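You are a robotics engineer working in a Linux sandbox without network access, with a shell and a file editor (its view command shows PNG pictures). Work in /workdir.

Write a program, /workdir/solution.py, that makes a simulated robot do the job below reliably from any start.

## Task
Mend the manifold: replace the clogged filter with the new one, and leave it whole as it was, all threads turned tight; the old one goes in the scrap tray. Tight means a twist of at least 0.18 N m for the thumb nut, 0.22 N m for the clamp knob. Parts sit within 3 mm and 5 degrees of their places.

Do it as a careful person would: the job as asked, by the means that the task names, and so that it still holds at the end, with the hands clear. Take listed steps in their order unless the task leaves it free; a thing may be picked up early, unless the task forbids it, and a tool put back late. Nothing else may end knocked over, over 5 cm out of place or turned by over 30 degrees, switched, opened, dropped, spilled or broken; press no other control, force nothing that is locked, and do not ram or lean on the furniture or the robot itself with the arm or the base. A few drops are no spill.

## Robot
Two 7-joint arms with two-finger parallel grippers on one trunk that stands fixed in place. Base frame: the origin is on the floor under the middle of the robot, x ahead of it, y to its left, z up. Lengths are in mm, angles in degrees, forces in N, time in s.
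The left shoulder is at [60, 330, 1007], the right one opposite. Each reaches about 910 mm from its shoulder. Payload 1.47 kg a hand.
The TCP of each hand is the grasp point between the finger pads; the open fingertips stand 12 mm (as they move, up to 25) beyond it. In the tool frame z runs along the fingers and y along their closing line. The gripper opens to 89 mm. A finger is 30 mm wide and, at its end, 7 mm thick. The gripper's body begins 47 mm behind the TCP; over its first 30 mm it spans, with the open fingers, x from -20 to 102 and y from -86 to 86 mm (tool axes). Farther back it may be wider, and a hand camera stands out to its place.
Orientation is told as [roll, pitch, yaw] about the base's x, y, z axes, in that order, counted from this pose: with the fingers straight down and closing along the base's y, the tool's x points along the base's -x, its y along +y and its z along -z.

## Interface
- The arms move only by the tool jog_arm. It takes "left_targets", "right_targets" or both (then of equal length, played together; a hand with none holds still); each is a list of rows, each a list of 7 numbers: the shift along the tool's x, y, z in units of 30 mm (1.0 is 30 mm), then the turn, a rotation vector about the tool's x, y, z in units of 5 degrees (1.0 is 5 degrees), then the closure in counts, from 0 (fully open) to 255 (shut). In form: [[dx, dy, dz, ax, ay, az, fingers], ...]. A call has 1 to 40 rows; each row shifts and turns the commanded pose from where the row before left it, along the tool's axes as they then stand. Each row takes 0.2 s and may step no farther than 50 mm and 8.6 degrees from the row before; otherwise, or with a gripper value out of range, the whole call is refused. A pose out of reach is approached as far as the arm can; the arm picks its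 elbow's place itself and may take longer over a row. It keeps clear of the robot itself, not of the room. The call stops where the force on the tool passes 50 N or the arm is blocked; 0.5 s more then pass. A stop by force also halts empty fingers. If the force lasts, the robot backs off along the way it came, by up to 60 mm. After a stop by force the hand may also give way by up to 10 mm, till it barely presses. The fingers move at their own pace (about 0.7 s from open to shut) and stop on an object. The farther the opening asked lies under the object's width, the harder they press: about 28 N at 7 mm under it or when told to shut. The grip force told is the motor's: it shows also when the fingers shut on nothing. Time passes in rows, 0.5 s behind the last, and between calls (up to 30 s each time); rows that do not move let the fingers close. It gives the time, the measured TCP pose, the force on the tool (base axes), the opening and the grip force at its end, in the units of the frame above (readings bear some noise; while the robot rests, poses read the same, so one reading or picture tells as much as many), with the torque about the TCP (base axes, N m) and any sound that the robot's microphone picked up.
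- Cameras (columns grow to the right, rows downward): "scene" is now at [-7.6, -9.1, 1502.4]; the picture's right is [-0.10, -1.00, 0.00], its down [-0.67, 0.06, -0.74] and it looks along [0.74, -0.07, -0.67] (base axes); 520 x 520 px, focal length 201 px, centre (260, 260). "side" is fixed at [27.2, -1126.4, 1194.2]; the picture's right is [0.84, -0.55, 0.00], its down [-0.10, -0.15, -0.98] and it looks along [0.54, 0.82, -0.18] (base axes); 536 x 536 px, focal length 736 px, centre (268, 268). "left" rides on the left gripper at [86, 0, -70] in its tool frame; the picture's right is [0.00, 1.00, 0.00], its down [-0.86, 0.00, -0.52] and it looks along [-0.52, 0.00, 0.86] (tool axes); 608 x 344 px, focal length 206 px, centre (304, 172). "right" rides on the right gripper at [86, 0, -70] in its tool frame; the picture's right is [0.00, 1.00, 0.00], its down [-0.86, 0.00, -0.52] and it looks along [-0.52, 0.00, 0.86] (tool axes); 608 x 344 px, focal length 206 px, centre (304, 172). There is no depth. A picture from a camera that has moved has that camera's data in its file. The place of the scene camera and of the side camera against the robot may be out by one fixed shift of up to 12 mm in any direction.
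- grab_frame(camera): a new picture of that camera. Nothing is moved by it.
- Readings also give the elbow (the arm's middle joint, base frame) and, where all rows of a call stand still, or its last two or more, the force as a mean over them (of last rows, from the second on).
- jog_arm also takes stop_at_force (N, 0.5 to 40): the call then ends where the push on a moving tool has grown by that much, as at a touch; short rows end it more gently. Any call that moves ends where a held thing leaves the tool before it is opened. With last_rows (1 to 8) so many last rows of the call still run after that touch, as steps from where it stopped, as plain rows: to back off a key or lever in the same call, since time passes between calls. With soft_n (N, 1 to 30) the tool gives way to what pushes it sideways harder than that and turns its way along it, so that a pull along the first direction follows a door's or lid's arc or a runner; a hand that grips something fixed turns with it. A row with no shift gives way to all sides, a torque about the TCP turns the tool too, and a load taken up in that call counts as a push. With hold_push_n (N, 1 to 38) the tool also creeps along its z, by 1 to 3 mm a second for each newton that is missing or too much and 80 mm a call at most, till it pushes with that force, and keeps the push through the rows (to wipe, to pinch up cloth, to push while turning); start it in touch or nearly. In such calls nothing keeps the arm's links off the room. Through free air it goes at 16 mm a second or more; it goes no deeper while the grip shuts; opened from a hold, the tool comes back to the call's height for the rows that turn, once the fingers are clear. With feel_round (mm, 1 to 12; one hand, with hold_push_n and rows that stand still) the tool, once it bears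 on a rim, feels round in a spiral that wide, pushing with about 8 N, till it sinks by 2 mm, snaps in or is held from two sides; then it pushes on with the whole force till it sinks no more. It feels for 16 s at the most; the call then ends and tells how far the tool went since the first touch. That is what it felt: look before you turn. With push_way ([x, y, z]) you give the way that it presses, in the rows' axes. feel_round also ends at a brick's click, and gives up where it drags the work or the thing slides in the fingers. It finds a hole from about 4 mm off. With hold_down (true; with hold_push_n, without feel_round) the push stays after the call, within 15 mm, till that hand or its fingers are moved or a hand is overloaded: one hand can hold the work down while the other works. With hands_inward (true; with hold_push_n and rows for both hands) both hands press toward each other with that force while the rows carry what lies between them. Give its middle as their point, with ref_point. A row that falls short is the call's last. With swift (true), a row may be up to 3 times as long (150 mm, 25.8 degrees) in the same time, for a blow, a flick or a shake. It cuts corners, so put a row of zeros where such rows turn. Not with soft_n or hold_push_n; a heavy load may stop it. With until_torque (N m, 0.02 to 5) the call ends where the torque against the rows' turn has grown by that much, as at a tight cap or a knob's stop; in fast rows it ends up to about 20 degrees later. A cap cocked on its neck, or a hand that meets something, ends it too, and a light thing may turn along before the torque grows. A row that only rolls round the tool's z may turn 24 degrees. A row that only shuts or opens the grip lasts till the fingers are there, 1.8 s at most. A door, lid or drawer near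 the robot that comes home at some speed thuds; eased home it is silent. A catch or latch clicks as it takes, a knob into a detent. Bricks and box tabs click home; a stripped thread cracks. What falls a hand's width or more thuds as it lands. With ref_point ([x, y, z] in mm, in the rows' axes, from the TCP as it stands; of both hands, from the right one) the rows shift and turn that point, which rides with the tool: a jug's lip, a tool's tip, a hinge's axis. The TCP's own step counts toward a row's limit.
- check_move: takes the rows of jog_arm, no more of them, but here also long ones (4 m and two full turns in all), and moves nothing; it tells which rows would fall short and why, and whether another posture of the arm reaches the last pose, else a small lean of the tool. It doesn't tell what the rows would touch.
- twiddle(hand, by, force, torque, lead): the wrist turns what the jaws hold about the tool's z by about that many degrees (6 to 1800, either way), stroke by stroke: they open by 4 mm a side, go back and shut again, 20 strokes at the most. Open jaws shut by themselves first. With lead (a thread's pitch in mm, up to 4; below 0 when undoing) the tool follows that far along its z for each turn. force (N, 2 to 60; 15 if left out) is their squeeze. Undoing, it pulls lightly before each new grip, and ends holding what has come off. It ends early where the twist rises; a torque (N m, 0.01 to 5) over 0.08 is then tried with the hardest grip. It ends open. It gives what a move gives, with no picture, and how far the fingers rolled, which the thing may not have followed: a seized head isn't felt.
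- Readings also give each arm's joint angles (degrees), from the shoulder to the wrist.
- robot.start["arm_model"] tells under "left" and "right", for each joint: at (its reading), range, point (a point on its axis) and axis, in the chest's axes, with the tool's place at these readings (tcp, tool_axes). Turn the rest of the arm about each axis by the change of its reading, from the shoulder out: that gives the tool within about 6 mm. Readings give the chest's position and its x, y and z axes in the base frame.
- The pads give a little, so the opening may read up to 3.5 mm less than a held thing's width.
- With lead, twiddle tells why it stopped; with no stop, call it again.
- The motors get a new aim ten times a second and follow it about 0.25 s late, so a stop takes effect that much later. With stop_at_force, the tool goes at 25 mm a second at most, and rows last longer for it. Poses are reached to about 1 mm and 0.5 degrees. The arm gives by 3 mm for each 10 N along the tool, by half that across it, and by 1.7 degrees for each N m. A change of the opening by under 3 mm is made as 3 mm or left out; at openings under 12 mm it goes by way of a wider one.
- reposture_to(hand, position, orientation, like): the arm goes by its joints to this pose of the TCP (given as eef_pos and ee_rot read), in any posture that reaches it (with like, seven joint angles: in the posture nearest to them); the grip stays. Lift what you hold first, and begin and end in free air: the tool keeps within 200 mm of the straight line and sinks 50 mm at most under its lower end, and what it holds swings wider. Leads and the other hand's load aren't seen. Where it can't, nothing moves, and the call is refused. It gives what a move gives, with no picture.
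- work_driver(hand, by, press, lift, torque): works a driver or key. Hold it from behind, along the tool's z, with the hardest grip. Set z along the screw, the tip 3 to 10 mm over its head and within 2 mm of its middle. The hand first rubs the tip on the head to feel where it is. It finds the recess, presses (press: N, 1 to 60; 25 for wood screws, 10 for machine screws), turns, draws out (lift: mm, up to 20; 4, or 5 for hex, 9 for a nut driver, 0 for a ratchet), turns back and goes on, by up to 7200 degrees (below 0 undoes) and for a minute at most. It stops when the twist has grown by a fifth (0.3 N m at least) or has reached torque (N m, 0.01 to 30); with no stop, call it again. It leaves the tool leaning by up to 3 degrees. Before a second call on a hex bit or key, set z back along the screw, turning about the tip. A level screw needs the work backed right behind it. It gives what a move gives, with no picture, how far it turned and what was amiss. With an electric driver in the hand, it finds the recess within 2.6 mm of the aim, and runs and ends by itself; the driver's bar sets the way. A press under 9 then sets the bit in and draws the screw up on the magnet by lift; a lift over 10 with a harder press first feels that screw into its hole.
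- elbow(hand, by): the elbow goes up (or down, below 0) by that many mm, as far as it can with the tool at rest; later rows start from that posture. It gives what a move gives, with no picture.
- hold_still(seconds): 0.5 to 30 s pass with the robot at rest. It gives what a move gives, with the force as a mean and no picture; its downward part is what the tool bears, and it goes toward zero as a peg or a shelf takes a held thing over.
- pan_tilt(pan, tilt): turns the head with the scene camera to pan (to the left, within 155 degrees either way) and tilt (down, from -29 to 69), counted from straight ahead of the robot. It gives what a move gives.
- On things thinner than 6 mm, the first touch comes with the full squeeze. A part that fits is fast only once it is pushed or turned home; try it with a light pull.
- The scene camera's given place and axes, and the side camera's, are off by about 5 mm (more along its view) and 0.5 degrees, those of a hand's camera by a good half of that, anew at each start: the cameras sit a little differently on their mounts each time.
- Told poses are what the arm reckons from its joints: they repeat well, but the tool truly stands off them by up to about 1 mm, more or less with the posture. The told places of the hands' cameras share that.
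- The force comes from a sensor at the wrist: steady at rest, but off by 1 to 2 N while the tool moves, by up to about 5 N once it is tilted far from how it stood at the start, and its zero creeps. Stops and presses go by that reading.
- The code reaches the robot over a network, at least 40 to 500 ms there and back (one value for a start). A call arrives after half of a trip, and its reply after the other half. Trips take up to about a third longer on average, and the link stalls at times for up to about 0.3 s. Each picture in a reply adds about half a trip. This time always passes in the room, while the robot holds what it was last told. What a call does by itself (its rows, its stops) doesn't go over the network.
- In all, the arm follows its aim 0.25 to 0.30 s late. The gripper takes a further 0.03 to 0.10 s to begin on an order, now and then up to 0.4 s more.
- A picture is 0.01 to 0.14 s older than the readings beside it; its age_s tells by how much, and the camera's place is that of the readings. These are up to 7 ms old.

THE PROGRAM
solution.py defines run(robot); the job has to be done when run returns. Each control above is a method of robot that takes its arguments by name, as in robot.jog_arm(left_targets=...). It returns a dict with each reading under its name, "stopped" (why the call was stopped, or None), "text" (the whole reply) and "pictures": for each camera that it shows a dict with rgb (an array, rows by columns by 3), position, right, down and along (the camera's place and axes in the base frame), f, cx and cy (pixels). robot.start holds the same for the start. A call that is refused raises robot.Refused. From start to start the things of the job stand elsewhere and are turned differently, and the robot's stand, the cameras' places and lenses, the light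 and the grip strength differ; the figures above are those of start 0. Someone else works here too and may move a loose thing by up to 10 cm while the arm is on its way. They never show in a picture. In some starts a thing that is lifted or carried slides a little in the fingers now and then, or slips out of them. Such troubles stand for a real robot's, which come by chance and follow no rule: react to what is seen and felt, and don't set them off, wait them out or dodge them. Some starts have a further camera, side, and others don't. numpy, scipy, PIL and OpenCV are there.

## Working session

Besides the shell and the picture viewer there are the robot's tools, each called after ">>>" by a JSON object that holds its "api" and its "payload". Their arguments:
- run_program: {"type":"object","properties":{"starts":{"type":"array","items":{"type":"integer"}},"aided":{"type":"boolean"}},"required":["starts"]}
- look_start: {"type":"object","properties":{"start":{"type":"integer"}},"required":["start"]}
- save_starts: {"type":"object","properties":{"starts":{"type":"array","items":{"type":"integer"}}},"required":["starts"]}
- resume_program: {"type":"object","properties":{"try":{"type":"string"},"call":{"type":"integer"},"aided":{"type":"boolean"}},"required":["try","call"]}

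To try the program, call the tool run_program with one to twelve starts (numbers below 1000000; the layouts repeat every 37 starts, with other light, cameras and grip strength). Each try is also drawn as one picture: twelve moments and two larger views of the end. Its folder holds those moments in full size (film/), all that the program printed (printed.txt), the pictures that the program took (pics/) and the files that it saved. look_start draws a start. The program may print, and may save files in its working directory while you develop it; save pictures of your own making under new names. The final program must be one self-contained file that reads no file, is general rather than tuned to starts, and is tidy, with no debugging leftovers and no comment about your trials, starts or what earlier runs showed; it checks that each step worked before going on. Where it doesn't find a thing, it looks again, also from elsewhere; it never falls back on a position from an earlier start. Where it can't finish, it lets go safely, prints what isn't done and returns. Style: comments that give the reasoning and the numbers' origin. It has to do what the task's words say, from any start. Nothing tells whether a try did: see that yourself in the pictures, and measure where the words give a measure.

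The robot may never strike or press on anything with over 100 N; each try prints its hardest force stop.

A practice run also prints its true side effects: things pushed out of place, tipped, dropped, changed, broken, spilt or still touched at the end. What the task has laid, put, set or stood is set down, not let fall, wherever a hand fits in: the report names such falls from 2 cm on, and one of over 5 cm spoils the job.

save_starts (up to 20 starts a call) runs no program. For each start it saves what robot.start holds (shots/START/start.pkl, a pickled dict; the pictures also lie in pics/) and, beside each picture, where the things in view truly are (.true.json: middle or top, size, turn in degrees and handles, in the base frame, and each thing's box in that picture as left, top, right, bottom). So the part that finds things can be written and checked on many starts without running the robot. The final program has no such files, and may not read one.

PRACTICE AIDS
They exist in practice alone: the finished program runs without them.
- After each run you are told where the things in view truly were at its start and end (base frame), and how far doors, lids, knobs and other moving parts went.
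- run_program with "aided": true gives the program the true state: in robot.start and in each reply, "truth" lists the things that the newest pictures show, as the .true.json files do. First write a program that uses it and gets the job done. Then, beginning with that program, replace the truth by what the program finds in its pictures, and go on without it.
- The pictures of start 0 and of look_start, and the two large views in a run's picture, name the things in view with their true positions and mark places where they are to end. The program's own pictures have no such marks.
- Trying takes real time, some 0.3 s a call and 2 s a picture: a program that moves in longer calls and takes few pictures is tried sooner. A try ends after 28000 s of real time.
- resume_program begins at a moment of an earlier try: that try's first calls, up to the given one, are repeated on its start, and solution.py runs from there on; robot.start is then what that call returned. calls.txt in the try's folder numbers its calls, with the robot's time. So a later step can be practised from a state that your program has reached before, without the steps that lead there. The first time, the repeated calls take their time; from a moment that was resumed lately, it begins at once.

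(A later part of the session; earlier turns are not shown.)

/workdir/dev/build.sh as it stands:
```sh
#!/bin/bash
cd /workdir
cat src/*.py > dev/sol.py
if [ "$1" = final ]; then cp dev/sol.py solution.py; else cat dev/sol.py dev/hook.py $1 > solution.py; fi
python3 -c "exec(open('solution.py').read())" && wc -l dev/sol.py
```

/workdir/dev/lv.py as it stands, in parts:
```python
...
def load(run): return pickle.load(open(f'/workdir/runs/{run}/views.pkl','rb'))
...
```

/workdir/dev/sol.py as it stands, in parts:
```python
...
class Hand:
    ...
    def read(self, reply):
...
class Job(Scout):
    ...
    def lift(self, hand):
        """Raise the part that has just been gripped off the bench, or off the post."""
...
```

```bash
cd /workdir; awk 'NR>=990' runs/083_start1053/trace.txt | grep -v -E "can_right|ways_to_take|  go\(.*= True" | cut -c1-200 | head -130; cat dev/lv.py dev/vv.py
```

```text
 1092.2 #562   < lift = left 
 1092.2 #562  < pick = left 
 1092.2 #562  > park(left,fn)
 1092.2 #562   > free_spot(left,fn)
 1092.2 #562   < free_spot = ([620.34 520.16 740.44],([634.19 548.22 771.94],243.73,-30.00)) 
 1092.2 #562   > carry(left,([634.19 548.22 811.94],243.73,-30.00))
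 1108.5 #569   > check_grip(left)
 1108.5 #570    view80 left
 1108.5 #570      match view80 fiber washer 0.68 at [699.23 188.78 740.44] axis [0.00 0.00 1.00] moved [-11.45 -12.27 0.00]
 1108.5 #570      match view80 clamp knob 0.47 at [699.17 213.72 740.44] axis [0.00 0.00 1.00] moved [-3.74 25.14 0.00]
 1108.5 #570      match view80 filter bowl 0.00 at [653.94 588.51 805.72] axis [-0.44 -0.90 0.00] moved [13.07 26.45 -0.05]
 1108.5 #570   < check_grip = view80 
 1108.5 #570   > set_down(left,[620.34 520.16 740.44])
 1114.5 #572    go(left,([634.19 548.22 764.94],243.73,-30.00),pace=0.80,touch=3) = False err [0.00 0.00 0.00] z 773.1 yaw 244 F [-0.20 -0.10 0.30] M -0.010 w 49.7 g 28.0 J [-26, 69, -3, 39, 20, 95, 3
 1114.5 #572    > leave(left,filter bowl,([641.57 562.76 767.07],[-0.44 -0.90 0.00]))
 1117.8 #574   < set_down = True 
 1117.8 #575   view81 left
 1117.8 #575     match view81 clamp knob 0.50 at [533.04 205.54 740.44] axis [0.00 0.00 1.00] moved [-3.86 -15.04 0.00]
 1117.8 #575     match view81 clamp knob 0.47 at [703.41 235.61 740.44] axis [0.00 0.00 1.00] moved [-7.49 -4.97 0.00]
 1117.8 #575     match view81 clamp knob 0.52 at [688.23 195.35 740.44] axis [0.00 0.00 1.00] moved [-22.68 12.77 0.00]
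 1117.8 #575     match view81 fiber washer 0.72 at [704.05 199.39 740.44] axis [0.00 0.00 1.00] moved [4.82 10.61 0.00]
 1117.8 #575  < park = False 
 1117.8 #575  > locate(filter bowl,trusting=True)
 1120.5 #577   > examine(filter bowl,[620.71 520.64 766.02])
 1125.1 #580    view82 left
 1128.9 #582    view83 left
 1128.9 #582      match view83 fiber washer 0.71 at [709.11 198.02 740.44] axis [0.00 0.00 1.00] moved [5.06 -1.36 0.00]
 1128.9 #582      fit (view82,view83) filter bowl from [620.71 520.64 766.02]: 0.76 middle [624.08 526.56 765.94] axis [0.44 0.90 0.00]
 1128.9 #582      match view82 filter bowl 0.00 at [690.34 50.16 778.90] axis [0.00 0.00 1.00] moved [0.00 0.00 -61.03]
 1128.9 #582      match view83 filter bowl 0.00 at [690.34 50.16 777.77] axis [0.00 0.00 1.00] moved [0.00 0.00 -62.17]
 1128.9 #582   < examine = (0.76,([603.47 484.32 765.94],[0.44 0.90 0.00])) 
 1128.9 #582  < locate = None loose middle [624.08 526.56 765.94] axis [0.44 0.90 0.00]
 1128.9 #582  > pick(filter bowl,fn)
 1128.9 #582   > best_grasp(filter bowl,fn)
 1128.9 #582   < best_grasp = (left,210,-20) 
 1148.1 #587   grip(left,filter bowl,([603.47 484.32 765.94],[0.44 0.90 0.00])) = True err [0.95 0.56 0.31] z 769.3 yaw 231 F [0.40 -0.10 1.00] M -0.010 w 49.7 g 27.4 J [-22, 62, -4, 52, 12, 84, 22]
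 1148.1 #587   > lift(left)
 1148.1 #588    view84 left
 1148.1 #588      match view84 filter bowl 0.09 at [607.01 515.29 766.12] axis [0.62 0.78 -0.01] moved [17.17 21.55 -0.24]
 1151.3 #589    > check_grip(left)
 1151.3 #590     view85 left
 1151.3 #590       match view85 clamp knob 0.48 at [632.22 197.78 740.44] axis [0.00 0.00 1.00] moved [1.32 7.20 0.00]
 1151.3 #590       match view85 clamp knob 0.51 at [689.48 179.19 740.44] axis [0.00 0.00 1.00] moved [12.58 10.61 0.00]
 1151.3 #590       match view85 clamp knob 0.52 at [743.94 139.00 740.44] axis [0.00 0.00 1.00] moved [-14.96 2.41 0.00]
 1151.3 #590       match view85 fiber washer 0.69 at [698.53 203.86 740.44] axis [0.00 0.00 1.00] moved [-10.58 5.84 0.00]
 1151.3 #590       match view85 filter bowl 0.31 at [588.94 494.22 806.17] axis [0.63 0.78 -0.01] moved [0.43 0.54 -0.00]
 1151.3 #590    < check_grip = view85 
 1151.3 #590   < lift = left 
 1151.3 #590  < pick = left 
 1151.3 #590  > park(left,fn)
 1151.3 #590   > free_spot(left,fn)
 1151.3 #590    > can_retake(filter bowl,[630.34 540.16 740.44],fn)
 1151.3 #590    < can_retake = True 
 1151.3 #590   < free_spot = ([630.34 540.16 740.44],([631.01 540.96 824.18],230.21,62.00)) 
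 1151.3 #590   > carry(left,([631.01 540.96 864.18],230.21,62.00))
 1155.7 #591   > check_grip(left)
 1155.7 #592    view86 left
 1155.7 #592      match view86 filter bowl 0.69 at [626.19 535.86 782.17] axis [0.09 0.11 0.99] moved [-0.16 -0.19 -1.74]
 1155.7 #592   < check_grip = view86 
 1155.7 #592   > set_down(left,[630.34 540.16 740.44])
 1160.9 #594    go(left,([631.01 540.96 817.18],230.21,62.00),pace=0.80,touch=3) = False err [0.00 0.00 0.00] z 827.0 yaw 230 F [0.40 0.00 0.00] M 0.040 w 49.7 g 27.9 J [50, 70, -70, 129, -10, -21, 85
 1160.9 #594    > leave(left,filter bowl,([625.79 536.20 746.80],[0.09 0.10 0.99]))
 1164.3 #596   < set_down = True 
 1164.3 #597   view87 left
 1164.3 #597     match view87 filter bowl 0.95 at [625.39 535.95 740.44] axis [0.00 0.00 1.00] moved [-4.61 -5.14 0.00]
 1164.3 #597  < park = True 
 1164.3 #597  > sight(filter bowl)
 1167.3 #599   view88 left
 1167.3 #599     match view88 clamp knob 0.82 at [630.46 190.36 740.44] axis [0.00 0.00 1.00] moved [-0.44 -0.22 0.00]
 1167.3 #599     match view88 fiber washer 0.84 at [709.76 199.44 740.44] axis [0.00 0.00 1.00] moved [11.23 -4.42 0.00]
 1167.3 #599     match view88 filter bowl 0.92 at [626.34 537.06 740.44] axis [0.00 0.00 1.00] moved [0.95 1.12 0.00]
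 1167.3 #599  < sight = True 
 1167.3 #599  > pick(filter bowl,fn)
 1167.3 #599   > best_grasp(filter bowl,fn)
 1167.3 #599   < best_grasp = (left,180,10) 
 1169.1 #600   > measure(left,filter bowl,180,10)
 1172.5 #602    view89 left
 1172.5 #602      match view89 clamp knob 0.00 at [621.89 181.79 740.44] axis [0.00 0.00 1.00] moved [-8.57 -8.57 0.00]
 1172.5 #602      match view89 fiber washer 0.00 at [701.18 190.87 740.44] axis [0.00 0.00 1.00] moved [-8.57 -8.57 0.00]
 1172.5 #602      match view89 filter bowl 0.83 at [625.83 537.19 740.44] axis [0.00 0.00 1.00] moved [-0.51 0.13 0.00]
 1172.5 #602      match view89 filter bowl 0.83 at [625.83 537.19 740.44] axis [0.00 0.00 1.00] moved [-0.51 0.13 0.00]
 1176.4 #604    view90 left
 1176.4 #604      match view90 clamp knob 0.76 at [630.65 189.99 740.44] axis [0.00 0.00 1.00] moved [0.19 -0.37 0.00]
 1176.4 #604      match view90 fiber washer 0.61 at [710.44 199.10 740.44] axis [0.00 0.00 1.00] moved [0.69 -0.34 0.00]
 1176.4 #604      match view90 filter bowl 0.87 at [625.83 537.06 740.44] axis [0.00 0.00 1.00] moved [0.00 -0.13 0.00]
 1176.4 #604      match view90 filter bowl 0.87 at [625.82 537.06 740.44] axis [0.00 0.00 1.00] moved [-0.52 0.00 0.00]
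 1176.4 #604      fit (view90,view89) filter bowl from [626.34 537.06 787.44]: 0.85 middle [625.90 537.04 787.44] axis [0.00 0.00 1.00]
 1176.4 #604   < measure = ([625.86 537.08 740.44],[0.00 0.00 1.00]) 
 1187.0 #608   grip(left,filter bowl,([625.86 537.08 740.44],[0.00 0.00 1.00])) = True err [-0.21 -0.10 0.22] z 825.0 yaw 200 F [0.30 -0.20 -0.50] M -0.010 w 50.8 g 27.9 J [-12, 28, -8, 106, 7, 35, -4
 1187.0 #608   > lift(left)
 1187.0 #609    view91 left
 1187.0 #609      match view91 filter bowl 0.87 at [625.97 536.79 741.19] axis [-0.00 0.00 1.00] moved [-0.00 0.00 0.75]
 1190.0 #610    > check_grip(left)
 1190.0 #611     view92 left
 1190.0 #611       match view92 filter bowl 0.87 at [626.27 536.99 780.49] axis [-0.00 0.00 1.00] moved [-0.00 0.00 0.75]
 1190.0 #611    < check_grip = view92 
 1190.0 #611   < lift = left 
 1190.0 #611  < pick = left 
 1190.0 #611  > put_on_post(left)
 1190.0 #611   > carry(left,([689.11 50.70 1007.00],156.05,10.00))
 1203.3 #616   > thread_on(left,156.05)
 1203.3 #616    > check_grip(left)
 1203.3 #617     view93 left
 1203.3 #617       match view93 clamp knob 0.53 at [630.93 190.98 740.44] axis [0.00 0.00 1.00] moved [-25.54 13.35 0.00]
 1203.3 #617       match view93 filter bowl 0.88 at [690.26 49.84 922.49] axis [0.00 -0.00 1.00] moved [0.00 -0.00 0.75]
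 1203.3 #617    < check_grip = view93 
 1222.8 #620    go(left,([689.11 50.70 863.00],156.05,10.00),pace=1.50,touch=5,bound=True) = False err [0.00 0.00 0.00] z 869.2 yaw 156 F [1.10 -0.80 -1.30] M 0.020 w 50.8 g 27.3 J [18, 40, 7, 78, -6,
 1222.8 #620   < thread_on = True 
 1226.3 #623   view94 left
 1226.3 #623     match view94 fiber washer 0.87 at [710.71 201.46 740.44] axis [0.00 0.00 1.00] moved [0.42 0.00 0.00]
 1226.3 #623     match view94 filter bowl 0.77 at [690.34 50.16 785.93] axis [0.00 0.00 1.00] moved [0.00 0.00 1.49]
 1226.3 #623  < put_on_post = True 
 1226.3 #623 > bring(fiber washer,fn,fn)
 1226.3 #623  > sight(fiber washer)
 1231.4 #627   view95 left
 1231.4 #627     match view95 clamp knob 0.67 at [630.47 190.17 740.44] axis [0.00 0.00 1.00] moved [0.00 0.54 0.00]
 1231.4 #627     match view95 fiber washer 0.95 at [709.70 200.35 740.44] axis [0.00 0.00 1.00] moved [-1.00 -1.11 0.00]
 1231.4 #627  < sight = True 
 1231.4 #627  > pick(fiber washer,fn)
 1231.4 #627   > best_grasp(fiber washer,fn)
 1231.4 #627   < best_grasp = (left,180,0) 
 1233.1 #628   > measure(left,fiber washer,180,0)
 1238.1 #631    view96 left
 1238.1 #631      match view96 clamp knob 0.84 at [629.93 190.09 740.44] axis [0.00 0.00 1.00] moved [-0.54 -0.08 0.00]
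 1238.1 #631      match view96 fiber washer 0.91 at [710.35 200.70 740.44] axis [0.00 0.00 1.00] moved [0.65 0.36 0.00]
 1238.1 #631      match view96 fiber washer 0.91 at [710.35 200.70 740.44] axis [0.00 0.00 1.00] moved [0.65 0.36 0.00]
 1245.6 #635    view97 left
 1245.6 #635      match view97 clamp knob 0.67 at [629.22 190.09 740.44] axis [0.00 0.00 1.00] moved [-0.72 0.00 0.00]
 1245.6 #635      match view97 fiber washer 0.90 at [709.51 200.32 740.44] axis [0.00 0.00 1.00] moved [-0.84 -0.39 0.00]
 1245.6 #635      match view97 fiber washer 0.90 at [709.45 200.25 740.44] axis [0.00 0.00 1.00] moved [-0.26 -0.10 0.00]
import numpy as np, cv2, pickle, time, sys
exec(open('/workdir/dev/sol.py').read())
np.set_printoptions(precision=2,suppress=True,linewidth=170)
PARTS={p.name:p for p in (KNOB,BOWL,WASHER,NUT,DISC,OLD_FILTER,NEW_FILTER)}
class H: load=Hand.load
def load(run): return pickle.load(open(f'/workdir/runs/{run}/views.pkl','rb'))
def mk(v,err=None):
    h=H(); h.p,h.R,h.opening,h.camera_at,h.camera_axes=v['p'],v['R'],v['opening'],v['at'],v['axes']; h.camera_error=v['err'] if err is None else err
    h.held=v['held'] and Held(PARTS[v['held'][0]],v['held'][1],v['held'][2])
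    return View(v['pic'],h)
def true(v,name):
    for t in v['truth'] or []:
        if t['name']==name: return t
"""vv.py run x,y,z half views... -> dev/m.png crops round a point"""
exec(open('/workdir/dev/lv.py').read())
Vs=load(sys.argv[1]); c=np.array(eval(sys.argv[2]),float); half=int(sys.argv[3]); ims=[]
for i in map(int,sys.argv[4:]):
    v=Vs[i]; u=mk(v).project(c); im=np.asarray(v['pic']['rgb'],np.uint8)
    crop=cv2.getRectSubPix(im,(2*half,2*half),(float(u[0]),float(u[1]))); crop=cv2.resize(crop,(400,400),interpolation=cv2.INTER_CUBIC); cv2.putText(crop,str(i),(5,18),0,.6,(255,255,0),2); ims.append(crop)
while len(ims)%3: ims.append(np.zeros_like(ims[0]))
cv2.imwrite('/workdir/dev/m.png',np.vstack([np.hstack(ims[i:i+3]) for i in range(0,len(ims),3)])[...,::-1])
```

```bash
cd /workdir; dev/build.sh >/dev/null; python3 dev/vv.py 083_start1053 690,50,830 110 61 65 66 67 69 70 71 76 77
```

```text
(no output)
```

View /workdir/dev/m.png

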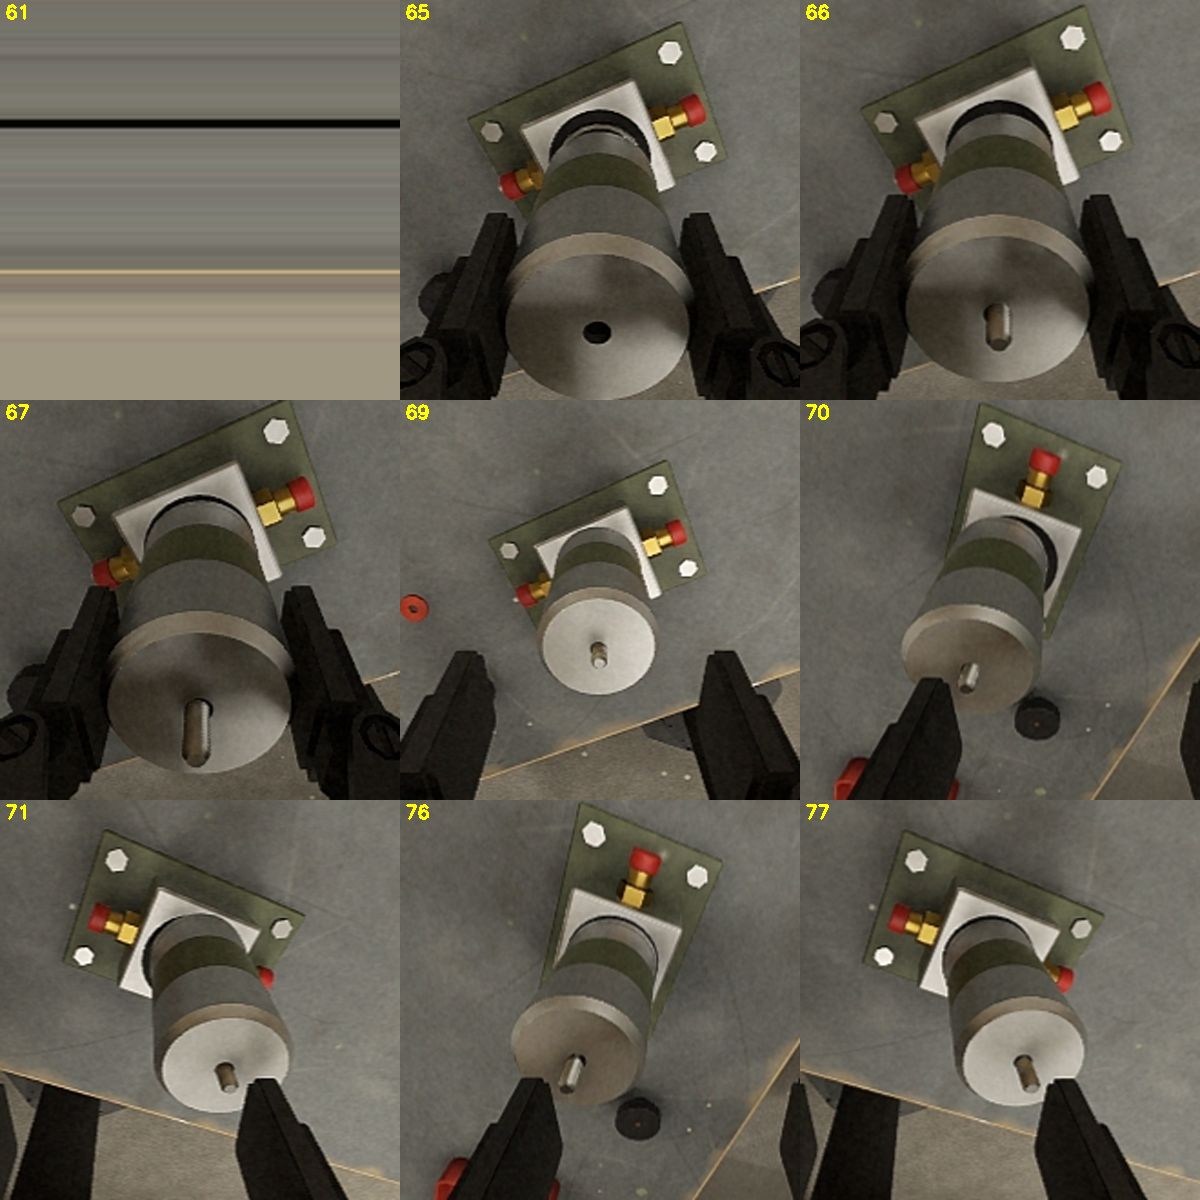

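```bash
cd /workdir; cat > dev/slides.py <<'E'
import re,glob,collections
rows=[]
for f in sorted(glob.glob('/workdir/runs/0[6-9]*_start*/trace.txt')):
    L=open(f).read().split('\n'); ref=None; ctx=[]
    for i,l in enumerate(L):
        m=re.search(r'match view(\d+) ([a-z ]+) ([\d.]+) at \[(.*?)\] axis \[(.*?)\] moved \[(.*?)\]',l)
        if '> lift(' in l: ref='wait'
        if '> thread_on' in l: ctx='thread'; n=0
        if '< thread_on' in l or '! thread_on' in l: ctx=''
        if m and ref=='wait':
            ax=[float(x) for x in m[5].split()]; mv=[float(x) for x in m[6].split()]
            ref=(m[2],float(m[3]),sum(a*b for a,b in zip(ax,mv))); cum=0; continue
        if m and i+1<len(L) and '< check_grip' in L[i+1] and ref and ref!='wait' and m[2]==ref[0]:
            ax=[float(x) for x in m[5].split()]; mv=[float(x) for x in m[6].split()]
            s=sum(a*b for a,b in zip(ax,mv))-ref[2]
            if ctx=='thread': n+=1
            rows.append((f.split('/')[3],m[1],ref[0],ref[1],float(m[3]),s,ctx and f'thread{n}',ax[2]))
by=collections.defaultdict(list)
for r in rows: by[r[2]].append(r)
import numpy as np
for p,rs in by.items():
    print(p,len(rs),'ref pct',np.percentile([r[3] for r in rs],[1,10,50]).round(2),'now',np.percentile([r[4] for r in rs],[1,10,50]).round(2))
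    for r in rs:
        if abs(r[5])>1.5 and r[3]>.3 and r[4]>.3: print('    ',r[0],r[1],f'ref {r[3]} now {r[4]} slide {r[5]:.1f} {r[6]} az {r[7]}')
E
python3 dev/slides.py
```

```text
thumb nut 314 ref pct [0.63 0.67 0.82] now [0.65 0.74 0.81]
     061_start56 6 ref 0.84 now 0.74 slide -6.5 thread2 az 1.0
     061_start56 7 ref 0.84 now 0.71 slide -6.0 thread3 az 1.0
     063_start65 159 ref 0.81 now 0.75 slide 2.0 [] az 1.0
     063_start65 160 ref 0.81 now 0.68 slide -2.5 [] az 1.0
     063_start68 178 ref 0.67 now 0.75 slide 1.6 [] az 1.0
     063_start68 179 ref 0.67 now 0.78 slide -2.0 [] az 1.0
     063_start68 248 ref 0.91 now 0.86 slide -1.7  az 1.0
     063_start68 249 ref 0.91 now 0.93 slide 2.0  az 0.96
     063_start68 257 ref 0.83 now 0.74 slide -5.8 thread2 az 1.0
     063_start68 258 ref 0.83 now 0.78 slide -6.1 thread3 az 1.0
     063_start68 302 ref 0.78 now 0.75 slide -1.5  az 0.71
     063_start70 71 ref 0.68 now 0.69 slide 1.7 [] az 1.0
     063_start70 114 ref 0.74 now 0.7 slide -1.8 [] az 0.71
     063_start70 189 ref 0.81 now 0.68 slide -5.3 thread2 az 1.0
     063_start70 190 ref 0.81 now 0.69 slide -6.1 thread3 az 1.0
     063_start70 205 ref 0.63 now 0.62 slide 2.6  az 0.72
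     065_start1001 24 ref 0.68 now 0.74 slide 1.6 [] az 1.0
     065_start1001 25 ref 0.68 now 0.79 slide -2.0 [] az 1.0
     065_start1001 59 ref 0.91 now 0.76 slide -6.1 thread1 az 1.0
     065_start1003 61 ref 0.88 now 0.91 slide -2.2  az 1.0
     077_start1015 25 ref 0.69 now 0.84 slide -3.6 [] az 1.0
     077_start1021 24 ref 0.68 now 0.75 slide 1.6 [] az 1.0
     077_start1021 25 ref 0.68 now 0.8 slide -2.0 [] az 1.0
     077_start1023 25 ref 0.67 now 0.77 slide -3.7 [] az 1.0
     083_start1055 27 ref 0.64 now 0.76 slide 1.9 [] az 1.0
     083_start1055 28 ref 0.64 now 0.8 slide -2.0 [] az 1.0
     083_start1055 59 ref 0.92 now 0.75 slide -3.9 thread1 az 1.0
     083_start1056 32 ref 0.73 now 0.8 slide -4.1 [] az 1.0
filter bowl 341 ref pct [0.   0.65 0.81] now [0.   0.65 0.85]
     063_start65 89 ref 0.66 now 0.66 slide -3.6 [] az -0.0
     063_start65 90 ref 0.66 now 0.35 slide 31.1 [] az 0.99
     065_start1003 69 ref 0.83 now 0.86 slide -6.8 thread1 az 1.0
     077_start1016 62 ref 0.87 now 0.8 slide -2.0 thread2 az 1.0
     077_start1019 61 ref 0.83 now 0.84 slide -2.5 thread1 az 1.0
     078_start1031 66 ref 0.84 now 0.86 slide -3.2 thread1 az 1.0
     082_start1040 90 ref 0.87 now 0.85 slide -12.1 thread1 az 1.0
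     083_start1048 97 ref 0.83 now 0.56 slide 3.1 thread3 az 1.0
     083_start1048 98 ref 0.83 now 0.55 slide -3.6 thread4 az 1.0
     083_start1053 66 ref 0.89 now 0.57 slide 5.9 thread3 az 1.0
     083_start1053 67 ref 0.89 now 0.5 slide -6.7 thread4 az 1.0
     083_start1053 68 ref 0.89 now 0.58 slide -4.7 thread5 az 1.0
     083_start1083 20 ref 0.47 now 0.83 slide 3.9 [] az 1.0
     083_start1083 72 ref 0.85 now 0.57 slide 5.6 thread3 az 1.0
     083_start1083 73 ref 0.85 now 0.5 slide 6.7 thread4 az 1.0
     083_start1083 74 ref 0.85 now 0.44 slide -12.7 thread5 az 1.0
     083_start1083 76 ref 0.52 now 0.72 slide 6.1  az 1.0
fiber washer 288 ref pct [0.4  0.49 0.62] now [0.46 0.53 0.64]
     063_start65 16 ref 0.42 now 0.61 slide -3.4 [] az 1.0
     063_start70 226 ref 0.84 now 0.59 slide -1.7 thread1 az 1.0
     065_start1008 16 ref 0.48 now 0.62 slide -2.0 [] az 1.0
     077_start1014 16 ref 0.46 now 0.59 slide -2.9 [] az 1.0
     077_start1014 74 ref 0.74 now 0.63 slide -1.8  az 1.0
     077_start1022 75 ref 0.7 now 0.63 slide -1.8 thread1 az 1.0
     077_start1023 80 ref 0.77 now 0.61 slide -1.7 thread2 az 1.0
     083_start1049 16 ref 0.46 now 0.61 slide -1.5 [] az 1.0
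     083_start1050 67 ref 0.79 now 0.67 slide -1.8  az 1.0
clamp knob 275 ref pct [0.75 0.82 0.87] now [0.77 0.87 0.9 ]
     077_start1012 76 ref 0.82 now 0.87 slide -4.4 thread1 az 1.0
     077_start1014 101 ref 0.8 now 0.81 slide -3.4 thread1 az 1.0
     082_start1044 86 ref 0.84 now 0.88 slide -5.5 thread1 az 1.0
     083_start1048 111 ref 0.81 now 0.87 slide -3.2  az 1.0
     083_start1048 112 ref 0.81 now 0.86 slide -3.8 thread1 az 1.0
end disc 277 ref pct [0.58 0.68 0.83] now [0.65 0.81 0.87]
     063_start71 56 ref 0.75 now 0.85 slide -3.5 [] az 1.0
     063_start71 57 ref 0.75 now 0.87 slide 2.6 [] az 1.0
     065_start1001 46 ref 0.9 now 0.8 slide -3.4  az 1.0
     077_start1013 29 ref 0.76 now 0.86 slide -2.0 [] az 1.0
     077_start1016 29 ref 0.76 now 0.85 slide -2.1 [] az 1.0
     082_start1042 28 ref 0.7 now 0.88 slide -1.5 [] az 1.0
     082_start1047 29 ref 0.75 now 0.88 slide -1.5 [] az 1.0
     083_start1049 29 ref 0.72 now 0.87 slide -1.6 [] az 1.0
     083_start1050 29 ref 0.65 now 0.79 slide -1.8 [] az 1.0
     083_start1052 29 ref 0.64 now 0.84 slide -1.8 [] az 1.0
     083_start1055 32 ref 0.7 now 0.81 slide -1.8 [] az 1.0
     083_start1057 29 ref 0.71 now 0.87 slide -3.1 [] az 1.0
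clogged filter 220 ref pct [0.66 0.71 0.78] now [0.71 0.76 0.84]
     063_start68 209 ref 0.78 now 0.79 slide -1.5 [] az 0.0
     065_start1001 33 ref 0.72 now 0.76 slide 1.7 [] az 1.0
     065_start1011 33 ref 0.81 now 0.84 slide 2.0 [] az 1.0
     078_start1030 33 ref 0.86 now 0.94 slide 2.3 [] az 1.0
     078_start1032 33 ref 0.86 now 0.91 slide 2.0 [] az 1.0
     082_start1036 32 ref 0.84 now 0.92 slide 2.2 [] az 1.0
     082_start1038 33 ref 0.71 now 0.72 slide 3.2 [] az 1.0
     082_start1040 43 ref 0.82 now 0.91 slide 1.8 [] az 1.0
     082_start1040 44 ref 0.82 now 0.95 slide -1.6 [] az 1.0
     082_start1044 43 ref 0.77 now 0.82 slide -9.9 [] az 1.0
     083_start1054 39 ref 0.97 now 0.96 slide 1.6 [] az 1.0
     083_start1055 36 ref 0.77 now 0.71 slide 4.6 [] az 1.0
     083_start1057 33 ref 0.78 now 0.79 slide 3.7 [] az 1.0
new filter 177 ref pct [0.58 0.7  0.79] now [0.55 0.7  0.81]
     065_start1008 46 ref 0.96 now 0.88 slide -1.8 thread1 az 1.0
     065_start1008 47 ref 0.96 now 0.86 slide 2.4 thread2 az 1.0
     077_start1018 39 ref 0.9 now 0.89 slide -2.1 [] az 1.0
     077_start1018 40 ref 0.9 now 0.85 slide 2.4 thread1 az 1.0
     082_start1045 45 ref 0.95 now 0.93 slide -3.7 [] az 1.0
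     082_start1045 48 ref 0.95 now 0.88 slide 2.9 thread3 az 1.0
     082_start1047 40 ref 0.8 now 0.79 slide 2.3 [] az 1.0
     083_start1048 40 ref 0.73 now 0.59 slide 7.9 thread1 az 1.0
```

```bash
cd /workdir; cat > dev/stops.py <<'E'
import re,glob,collections
out=collections.defaultdict(list)
for f in sorted(glob.glob('/workdir/runs/0(65|77)*_start*/trace.txt')+[g for n in ('065','077','078','082','083') for g in glob.glob(f'/workdir/runs/{n}_start*/trace.txt')]):
    L=open(f).read().split('\n'); part=None; zs=None
    for l in L:
        m=re.search(r'> bring\(([a-z ]+),',l)
        if m: part=m[1]
        if '> thread_on' in l: zs=[]
        if zs is not None:
            m=re.search(r'go\(\w+,\(\[\S+ \S+ (\S+)\].*touch=5,bound=True\) = (\w+).* z ([\d.]+)',l)
            if m: zs.append(round(float(m[3])-float(m[1])-6,1))
            if '< thread_on' in l or '! thread_on' in l:
                out[part].append((f.split('/')[3],zs)); zs=None
for p,v in out.items():
    print(p,len(v),'first try',sum(len(z)==1 for _,z in v))
    for n,z in v:
        if len(z)>2 or (p=='filter bowl' and len(z)>1): print('    ',n,z[:22])
E
python3 dev/stops.py
```

```text
new filter 60 first try 49
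     082_start1045 [55.9, 11.4, -0.7]
     083_start1048 [64.0, 63.9, 63.8, 63.9, 64.0, 63.8, 64.0, 63.8, 19.1, 4.7, 4.8, 6.2, 4.7, 7.3, 4.6, 4.7, 4.6, 4.8, 7.0, 4.7, 4.6, 4.6]
     083_start1055 [59.6, 6.9, 0.3]
end disc 58 first try 50
     065_start1003 [2.8, 3.1, 2.7, 3.6, 3.7, 0.1]
     065_start1008 [14.5, 2.7, 2.8, 3.4, -0.2]
thumb nut 58 first try 58
filter bowl 60 first try 45
     065_start1001 [5.2, 0.2]
     065_start1011 [17.9, 0.2]
     077_start1012 [16.7, 0.2]
     077_start1016 [18.3, -1.2]
     082_start1036 [4.0, 0.2]
     082_start1038 [18.2, 4.5, 0.1]
     082_start1041 [5.3, -0.1]
     082_start1042 [5.1, -0.3]
     082_start1043 [4.1, 0.0]
     083_start1048 [19.1, 3.1, 3.9, 3.7, 3.6, 3.6, 3.4, 3.7, 4.3, 5.4, 5.4, 5.2, 2.1, 1.7]
     083_start1053 [17.6, 5.0, 6.6, 6.5, 6.5, 6.7, 6.5, 6.4, 4.2, 5.2, 5.4, 5.1, 5.5, 4.5, 4.8, 5.5, 5.2, 5.4, 5.2, 5.5, 0.5]
     083_start1055 [5.6, 1.2]
     083_start1057 [4.4, 0.3]
     083_start1083 [18.0, 4.7, 5.5, 5.4, 5.4, 5.3, 5.4, 5.3, 12.2, 12.2, 13.9, 13.6, 12.0, 12.1, 12.0, 13.2, 15.7, 17.9, 17.3, 17.6, 5.2, 5.2]
     083_start1083 [17.7, 0.2]
fiber washer 58 first try 54
     065_start1003 [13.3, 13.1, 13.2, 13.8, 14.3, -0.3]
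     077_start1018 [13.0, 13.2, 13.6, 13.4, 13.2, -0.1]
     078_start1030 [14.3, 14.4, 14.5, 14.6, 14.3, 0.2]
clamp knob 58 first try 58
```

```bash
cd /workdir; grep -n -A22 "> lift" runs/083_start1048/trace.txt | awk '/new filter/{f=1} f' | sed -n 1,5p >/dev/null; n=$(grep -n "bring(new filter" runs/083_start1048/trace.txt | cut -d: -f1); sed -n "$((n+25)),$((n+75))p" runs/083_start1048/trace.txt | cut -c1-190; python3 - <<'E'
exec(open('/workdir/dev/lv.py').read())
Vs=load('083_start1048'); ims=[]
for i in (38,39,40,41,42,43):
    v=Vs[i]; im=np.asarray(v['pic']['rgb'],np.uint8)[100:320,194:414]; im=cv2.resize(im,(440,440),interpolation=cv2.INTER_CUBIC); cv2.putText(im,str(i),(5,18),0,.6,(255,255,0),2); ims.append(im)
cv2.imwrite('/workdir/dev/m.png',np.vstack([np.hstack(ims[:3]),np.hstack(ims[3:])])[...,::-1])
E
```

```text
  493.3 #262      match view36 filter bowl 0.38 at [629.46 -338.49 739.73] axis [0.00 0.00 1.00] moved [-12.81 -2.81 0.00]
  493.3 #262      match view36 fiber washer 0.00 at [702.52 -206.44 739.73] axis [0.00 0.00 1.00] moved [-8.74 -8.74 0.00]
  493.3 #262      match view36 thumb nut 0.00 at [752.36 -277.12 739.73] axis [0.00 0.00 1.00] moved [-8.26 -7.64 0.00]
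  493.3 #262      match view36 end disc 0.71 at [629.21 -489.31 739.73] axis [0.00 0.00 1.00] moved [0.00 -0.71 0.00]
  493.3 #262      match view36 new filter 0.86 at [769.84 -394.55 739.73] axis [0.00 0.00 1.00] moved [0.24 -0.36 0.00]
  495.1 #263    go(right,([769.60 -394.19 845.11],-95.17,0),pace=35) = True err [-0.10 0.39 0.59] z 845.7 yaw -95 F [-0.20 -0.10 0.60] M 0.030 w 48.1 g 0.0 J [-9, 63, 11, 39, -10, 77, -86]
  498.5 #264    go(right,([762.51 -393.55 845.11],-185.17,10),pace=35) = True err [0.39 0.05 -0.21] z 844.9 yaw -185 F [-0.20 0.20 0.40] M 0.030 w 48.1 g 0.1 J [-3, 46, -2, 71, 2, 51, -1]
  499.6 #265    go(right,([762.51 -393.55 840.11],-185.17,10),pace=35) = True err [-0.31 0.15 -0.21] z 839.9 yaw -185 F [-0.40 -0.70 0.80] M 0.060 w 48.1 g 0.2 J [-3, 47, -2, 71, 2, 51, -1]
  499.6 #266    view37 right
  499.6 #266      match view37 clamp knob 0.82 at [631.42 -186.84 739.73] axis [0.00 0.00 1.00] moved [-0.64 1.16 0.00]
  499.6 #266      match view37 filter bowl 0.29 at [628.86 -337.09 739.73] axis [0.00 0.00 1.00] moved [-1.42 0.59 0.00]
  499.6 #266      match view37 filter bowl 0.29 at [628.79 -337.13 739.73] axis [0.00 0.00 1.00] moved [-17.49 14.55 0.00]
  499.6 #266      match view37 fiber washer 0.88 at [710.94 -196.94 739.73] axis [0.00 0.00 1.00] moved [-0.32 0.75 0.00]
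  499.6 #266      match view37 thumb nut 0.92 at [760.34 -269.04 739.73] axis [0.00 0.00 1.00] moved [-0.29 0.43 0.00]
  499.6 #266      match view37 new filter 0.84 at [769.52 -393.86 739.73] axis [0.00 0.00 1.00] moved [-0.32 0.68 0.00]
  499.6 #266      match view37 end disc 0.58 at [632.07 -489.66 739.73] axis [0.00 0.00 1.00] moved [2.87 -0.34 0.00]
  499.6 #266      match view37 new filter 0.84 at [769.48 -393.95 739.73] axis [0.00 0.00 1.00] moved [-0.12 0.24 0.00]
  499.6 #266      fit (view37,view36) new filter from [769.60 -394.19 769.73]: 0.85 middle [769.49 -393.94 769.73] axis [0.00 0.00 1.00]
  499.6 #266   < measure = ([769.88 -394.02 739.73],[0.00 0.00 1.00]) 
  502.2 #267   go(right,([767.33 -393.79 832.27],-185.15,10),pace=35) = True err [-0.13 0.09 0.03] z 832.3 yaw -185 F [0.60 0.40 0.00] M 0.030 w 48.1 g 0.0 J [-3, 48, -2, 70, 2, 51, -1]
  504.8 #268   go(right,([767.33 -393.79 809.27],-185.15,10),pace=3,touch=6) = True err [-0.33 0.19 -0.07] z 809.2 yaw -185 F [0.10 -0.30 0.50] M 0.050 w 48.1 g 0.1 J [-3, 50, -2, 70, 2, 48,
  507.1 #269   go(right,([767.33 -393.79 804.27],-185.15,10),pace=0.80,touch=3) = True err [-0.43 -0.11 -0.07] z 804.2 yaw -185 F [0.20 -0.40 0.30] M 0.050 w 48.1 g 0.0 J [-3, 51, -2, 71, 2,
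  508.5 #270   grip(right,new filter,([769.88 -394.02 739.73],[0.00 0.00 1.00])) = True err [-0.43 -0.11 0.13] z 804.4 yaw -185 F [-0.20 -0.10 0.20] M 0.040 w 27.8 g 27.4 J [-3, 51, -2, 71, 
  508.5 #270   > lift(right)
  508.5 #271    view38 right
  508.5 #271      match view38 new filter 0.73 at [769.83 -394.60 740.38] axis [0.00 0.01 1.00] moved [0.00 0.00 0.65]
  511.7 #272    go(right,([767.33 -393.79 844.36],-185.15,10),pace=5,touch=15) = True err [-0.03 0.19 0.24] z 844.6 yaw -185 F [-0.20 -0.10 0.70] M 0.040 w 27.8 g 27.6 J [-3, 48, -2, 69, 2, 
  511.7 #272    > check_grip(right)
  511.7 #273     view39 right
  511.7 #273       match view39 new filter 0.73 at [770.17 -393.74 780.77] axis [0.00 -0.00 1.00] moved [0.00 -0.00 0.84]
  511.7 #273    < check_grip = view39 
  511.7 #273   < lift = right 
  511.7 #273  < pick = right 
  511.7 #273  > put_on_post(right)
  511.7 #273   > carry(right,([686.98 -51.06 986.40],-156.02,10.00))
  515.3 #274    go(right,([722.20 -207.14 844.40],-156.02,10.00),pace=18) = True err [-0.00 -0.26 -0.10] z 844.3 yaw -156 F [0.10 -0.40 0.40] M 0.050 w 27.8 g 28.1 J [5, 40, 5, 83, -2, 47, -
  517.1 #275    go(right,([722.20 -207.14 924.40],-156.02,10.00),pace=35) = True err [1.00 0.14 0.50] z 924.9 yaw -156 F [-0.40 0.00 0.70] M 0.030 w 27.8 g 27.9 J [5, 35, 6, 77, -1, 57, -12]
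  519.0 #276    go(right,([686.98 -51.06 986.40],-156.02,10.00),pace=35) = True err [0.32 0.36 -0.60] z 985.8 yaw -156 F [0.00 -0.60 0.70] M 0.050 w 27.4 g 27.8 J [19, 37, 7, 64, -5, 68, 2]
  519.0 #276   > thread_on(right,-156.02)
  519.0 #276    > check_grip(right)
  519.0 #277     view40 right
  519.0 #277       match view40 new filter 0.59 at [690.01 -49.71 929.69] axis [0.00 0.00 1.00] moved [0.00 0.03 8.57]
  519.0 #277    < check_grip = view40 
  520.8 #278    go(right,([686.98 -51.06 954.48],-156.02,10.00)) = True err [0.12 -0.44 -0.08] z 954.4 yaw -156 F [0.20 0.10 0.80] M 0.030 w 27.4 g 27.7 J [18, 37, 7, 70, -4, 63, 2]
  528.4 #279    go(right,([686.98 -51.06 838.48],-156.02,10.00),pace=1.50,touch=5,bound=True) = False err [0.00 0.00 0.00] z 908.5 yaw -156 F [-0.20 -0.30 1.40] M 0.040 w 27.4 g 27.8 J [18, 
  529.7 #280    go(right,([686.70 -51.50 911.00],-156.05,10.10),bound=True) = True err [-0.40 -0.10 -0.90] z 910.1 yaw -156 F [0.00 0.00 0.00] M 0.030 w 27.4 g 27.7 J [19, 38, 7, 74, -5, 57,
  529.7 #280    > check_grip(right)
  529.7 #281     view41 right
  529.7 #281       match view41 new filter 0.54 at [689.01 -50.61 853.90] axis [0.00 0.00 1.00] moved [0.00 0.00 0.55]
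  529.7 #281    < check_grip = view41 
  531.2 #282    go(right,([686.98 -51.06 911.01],-156.02,10.00)) = True err [-0.68 -0.54 -0.71] z 910.3 yaw -156 F [-0.30 -0.30 0.10] M 0.030 w 27.4 g 27.9 J [19, 38, 7, 74, -5, 57, 3]
```

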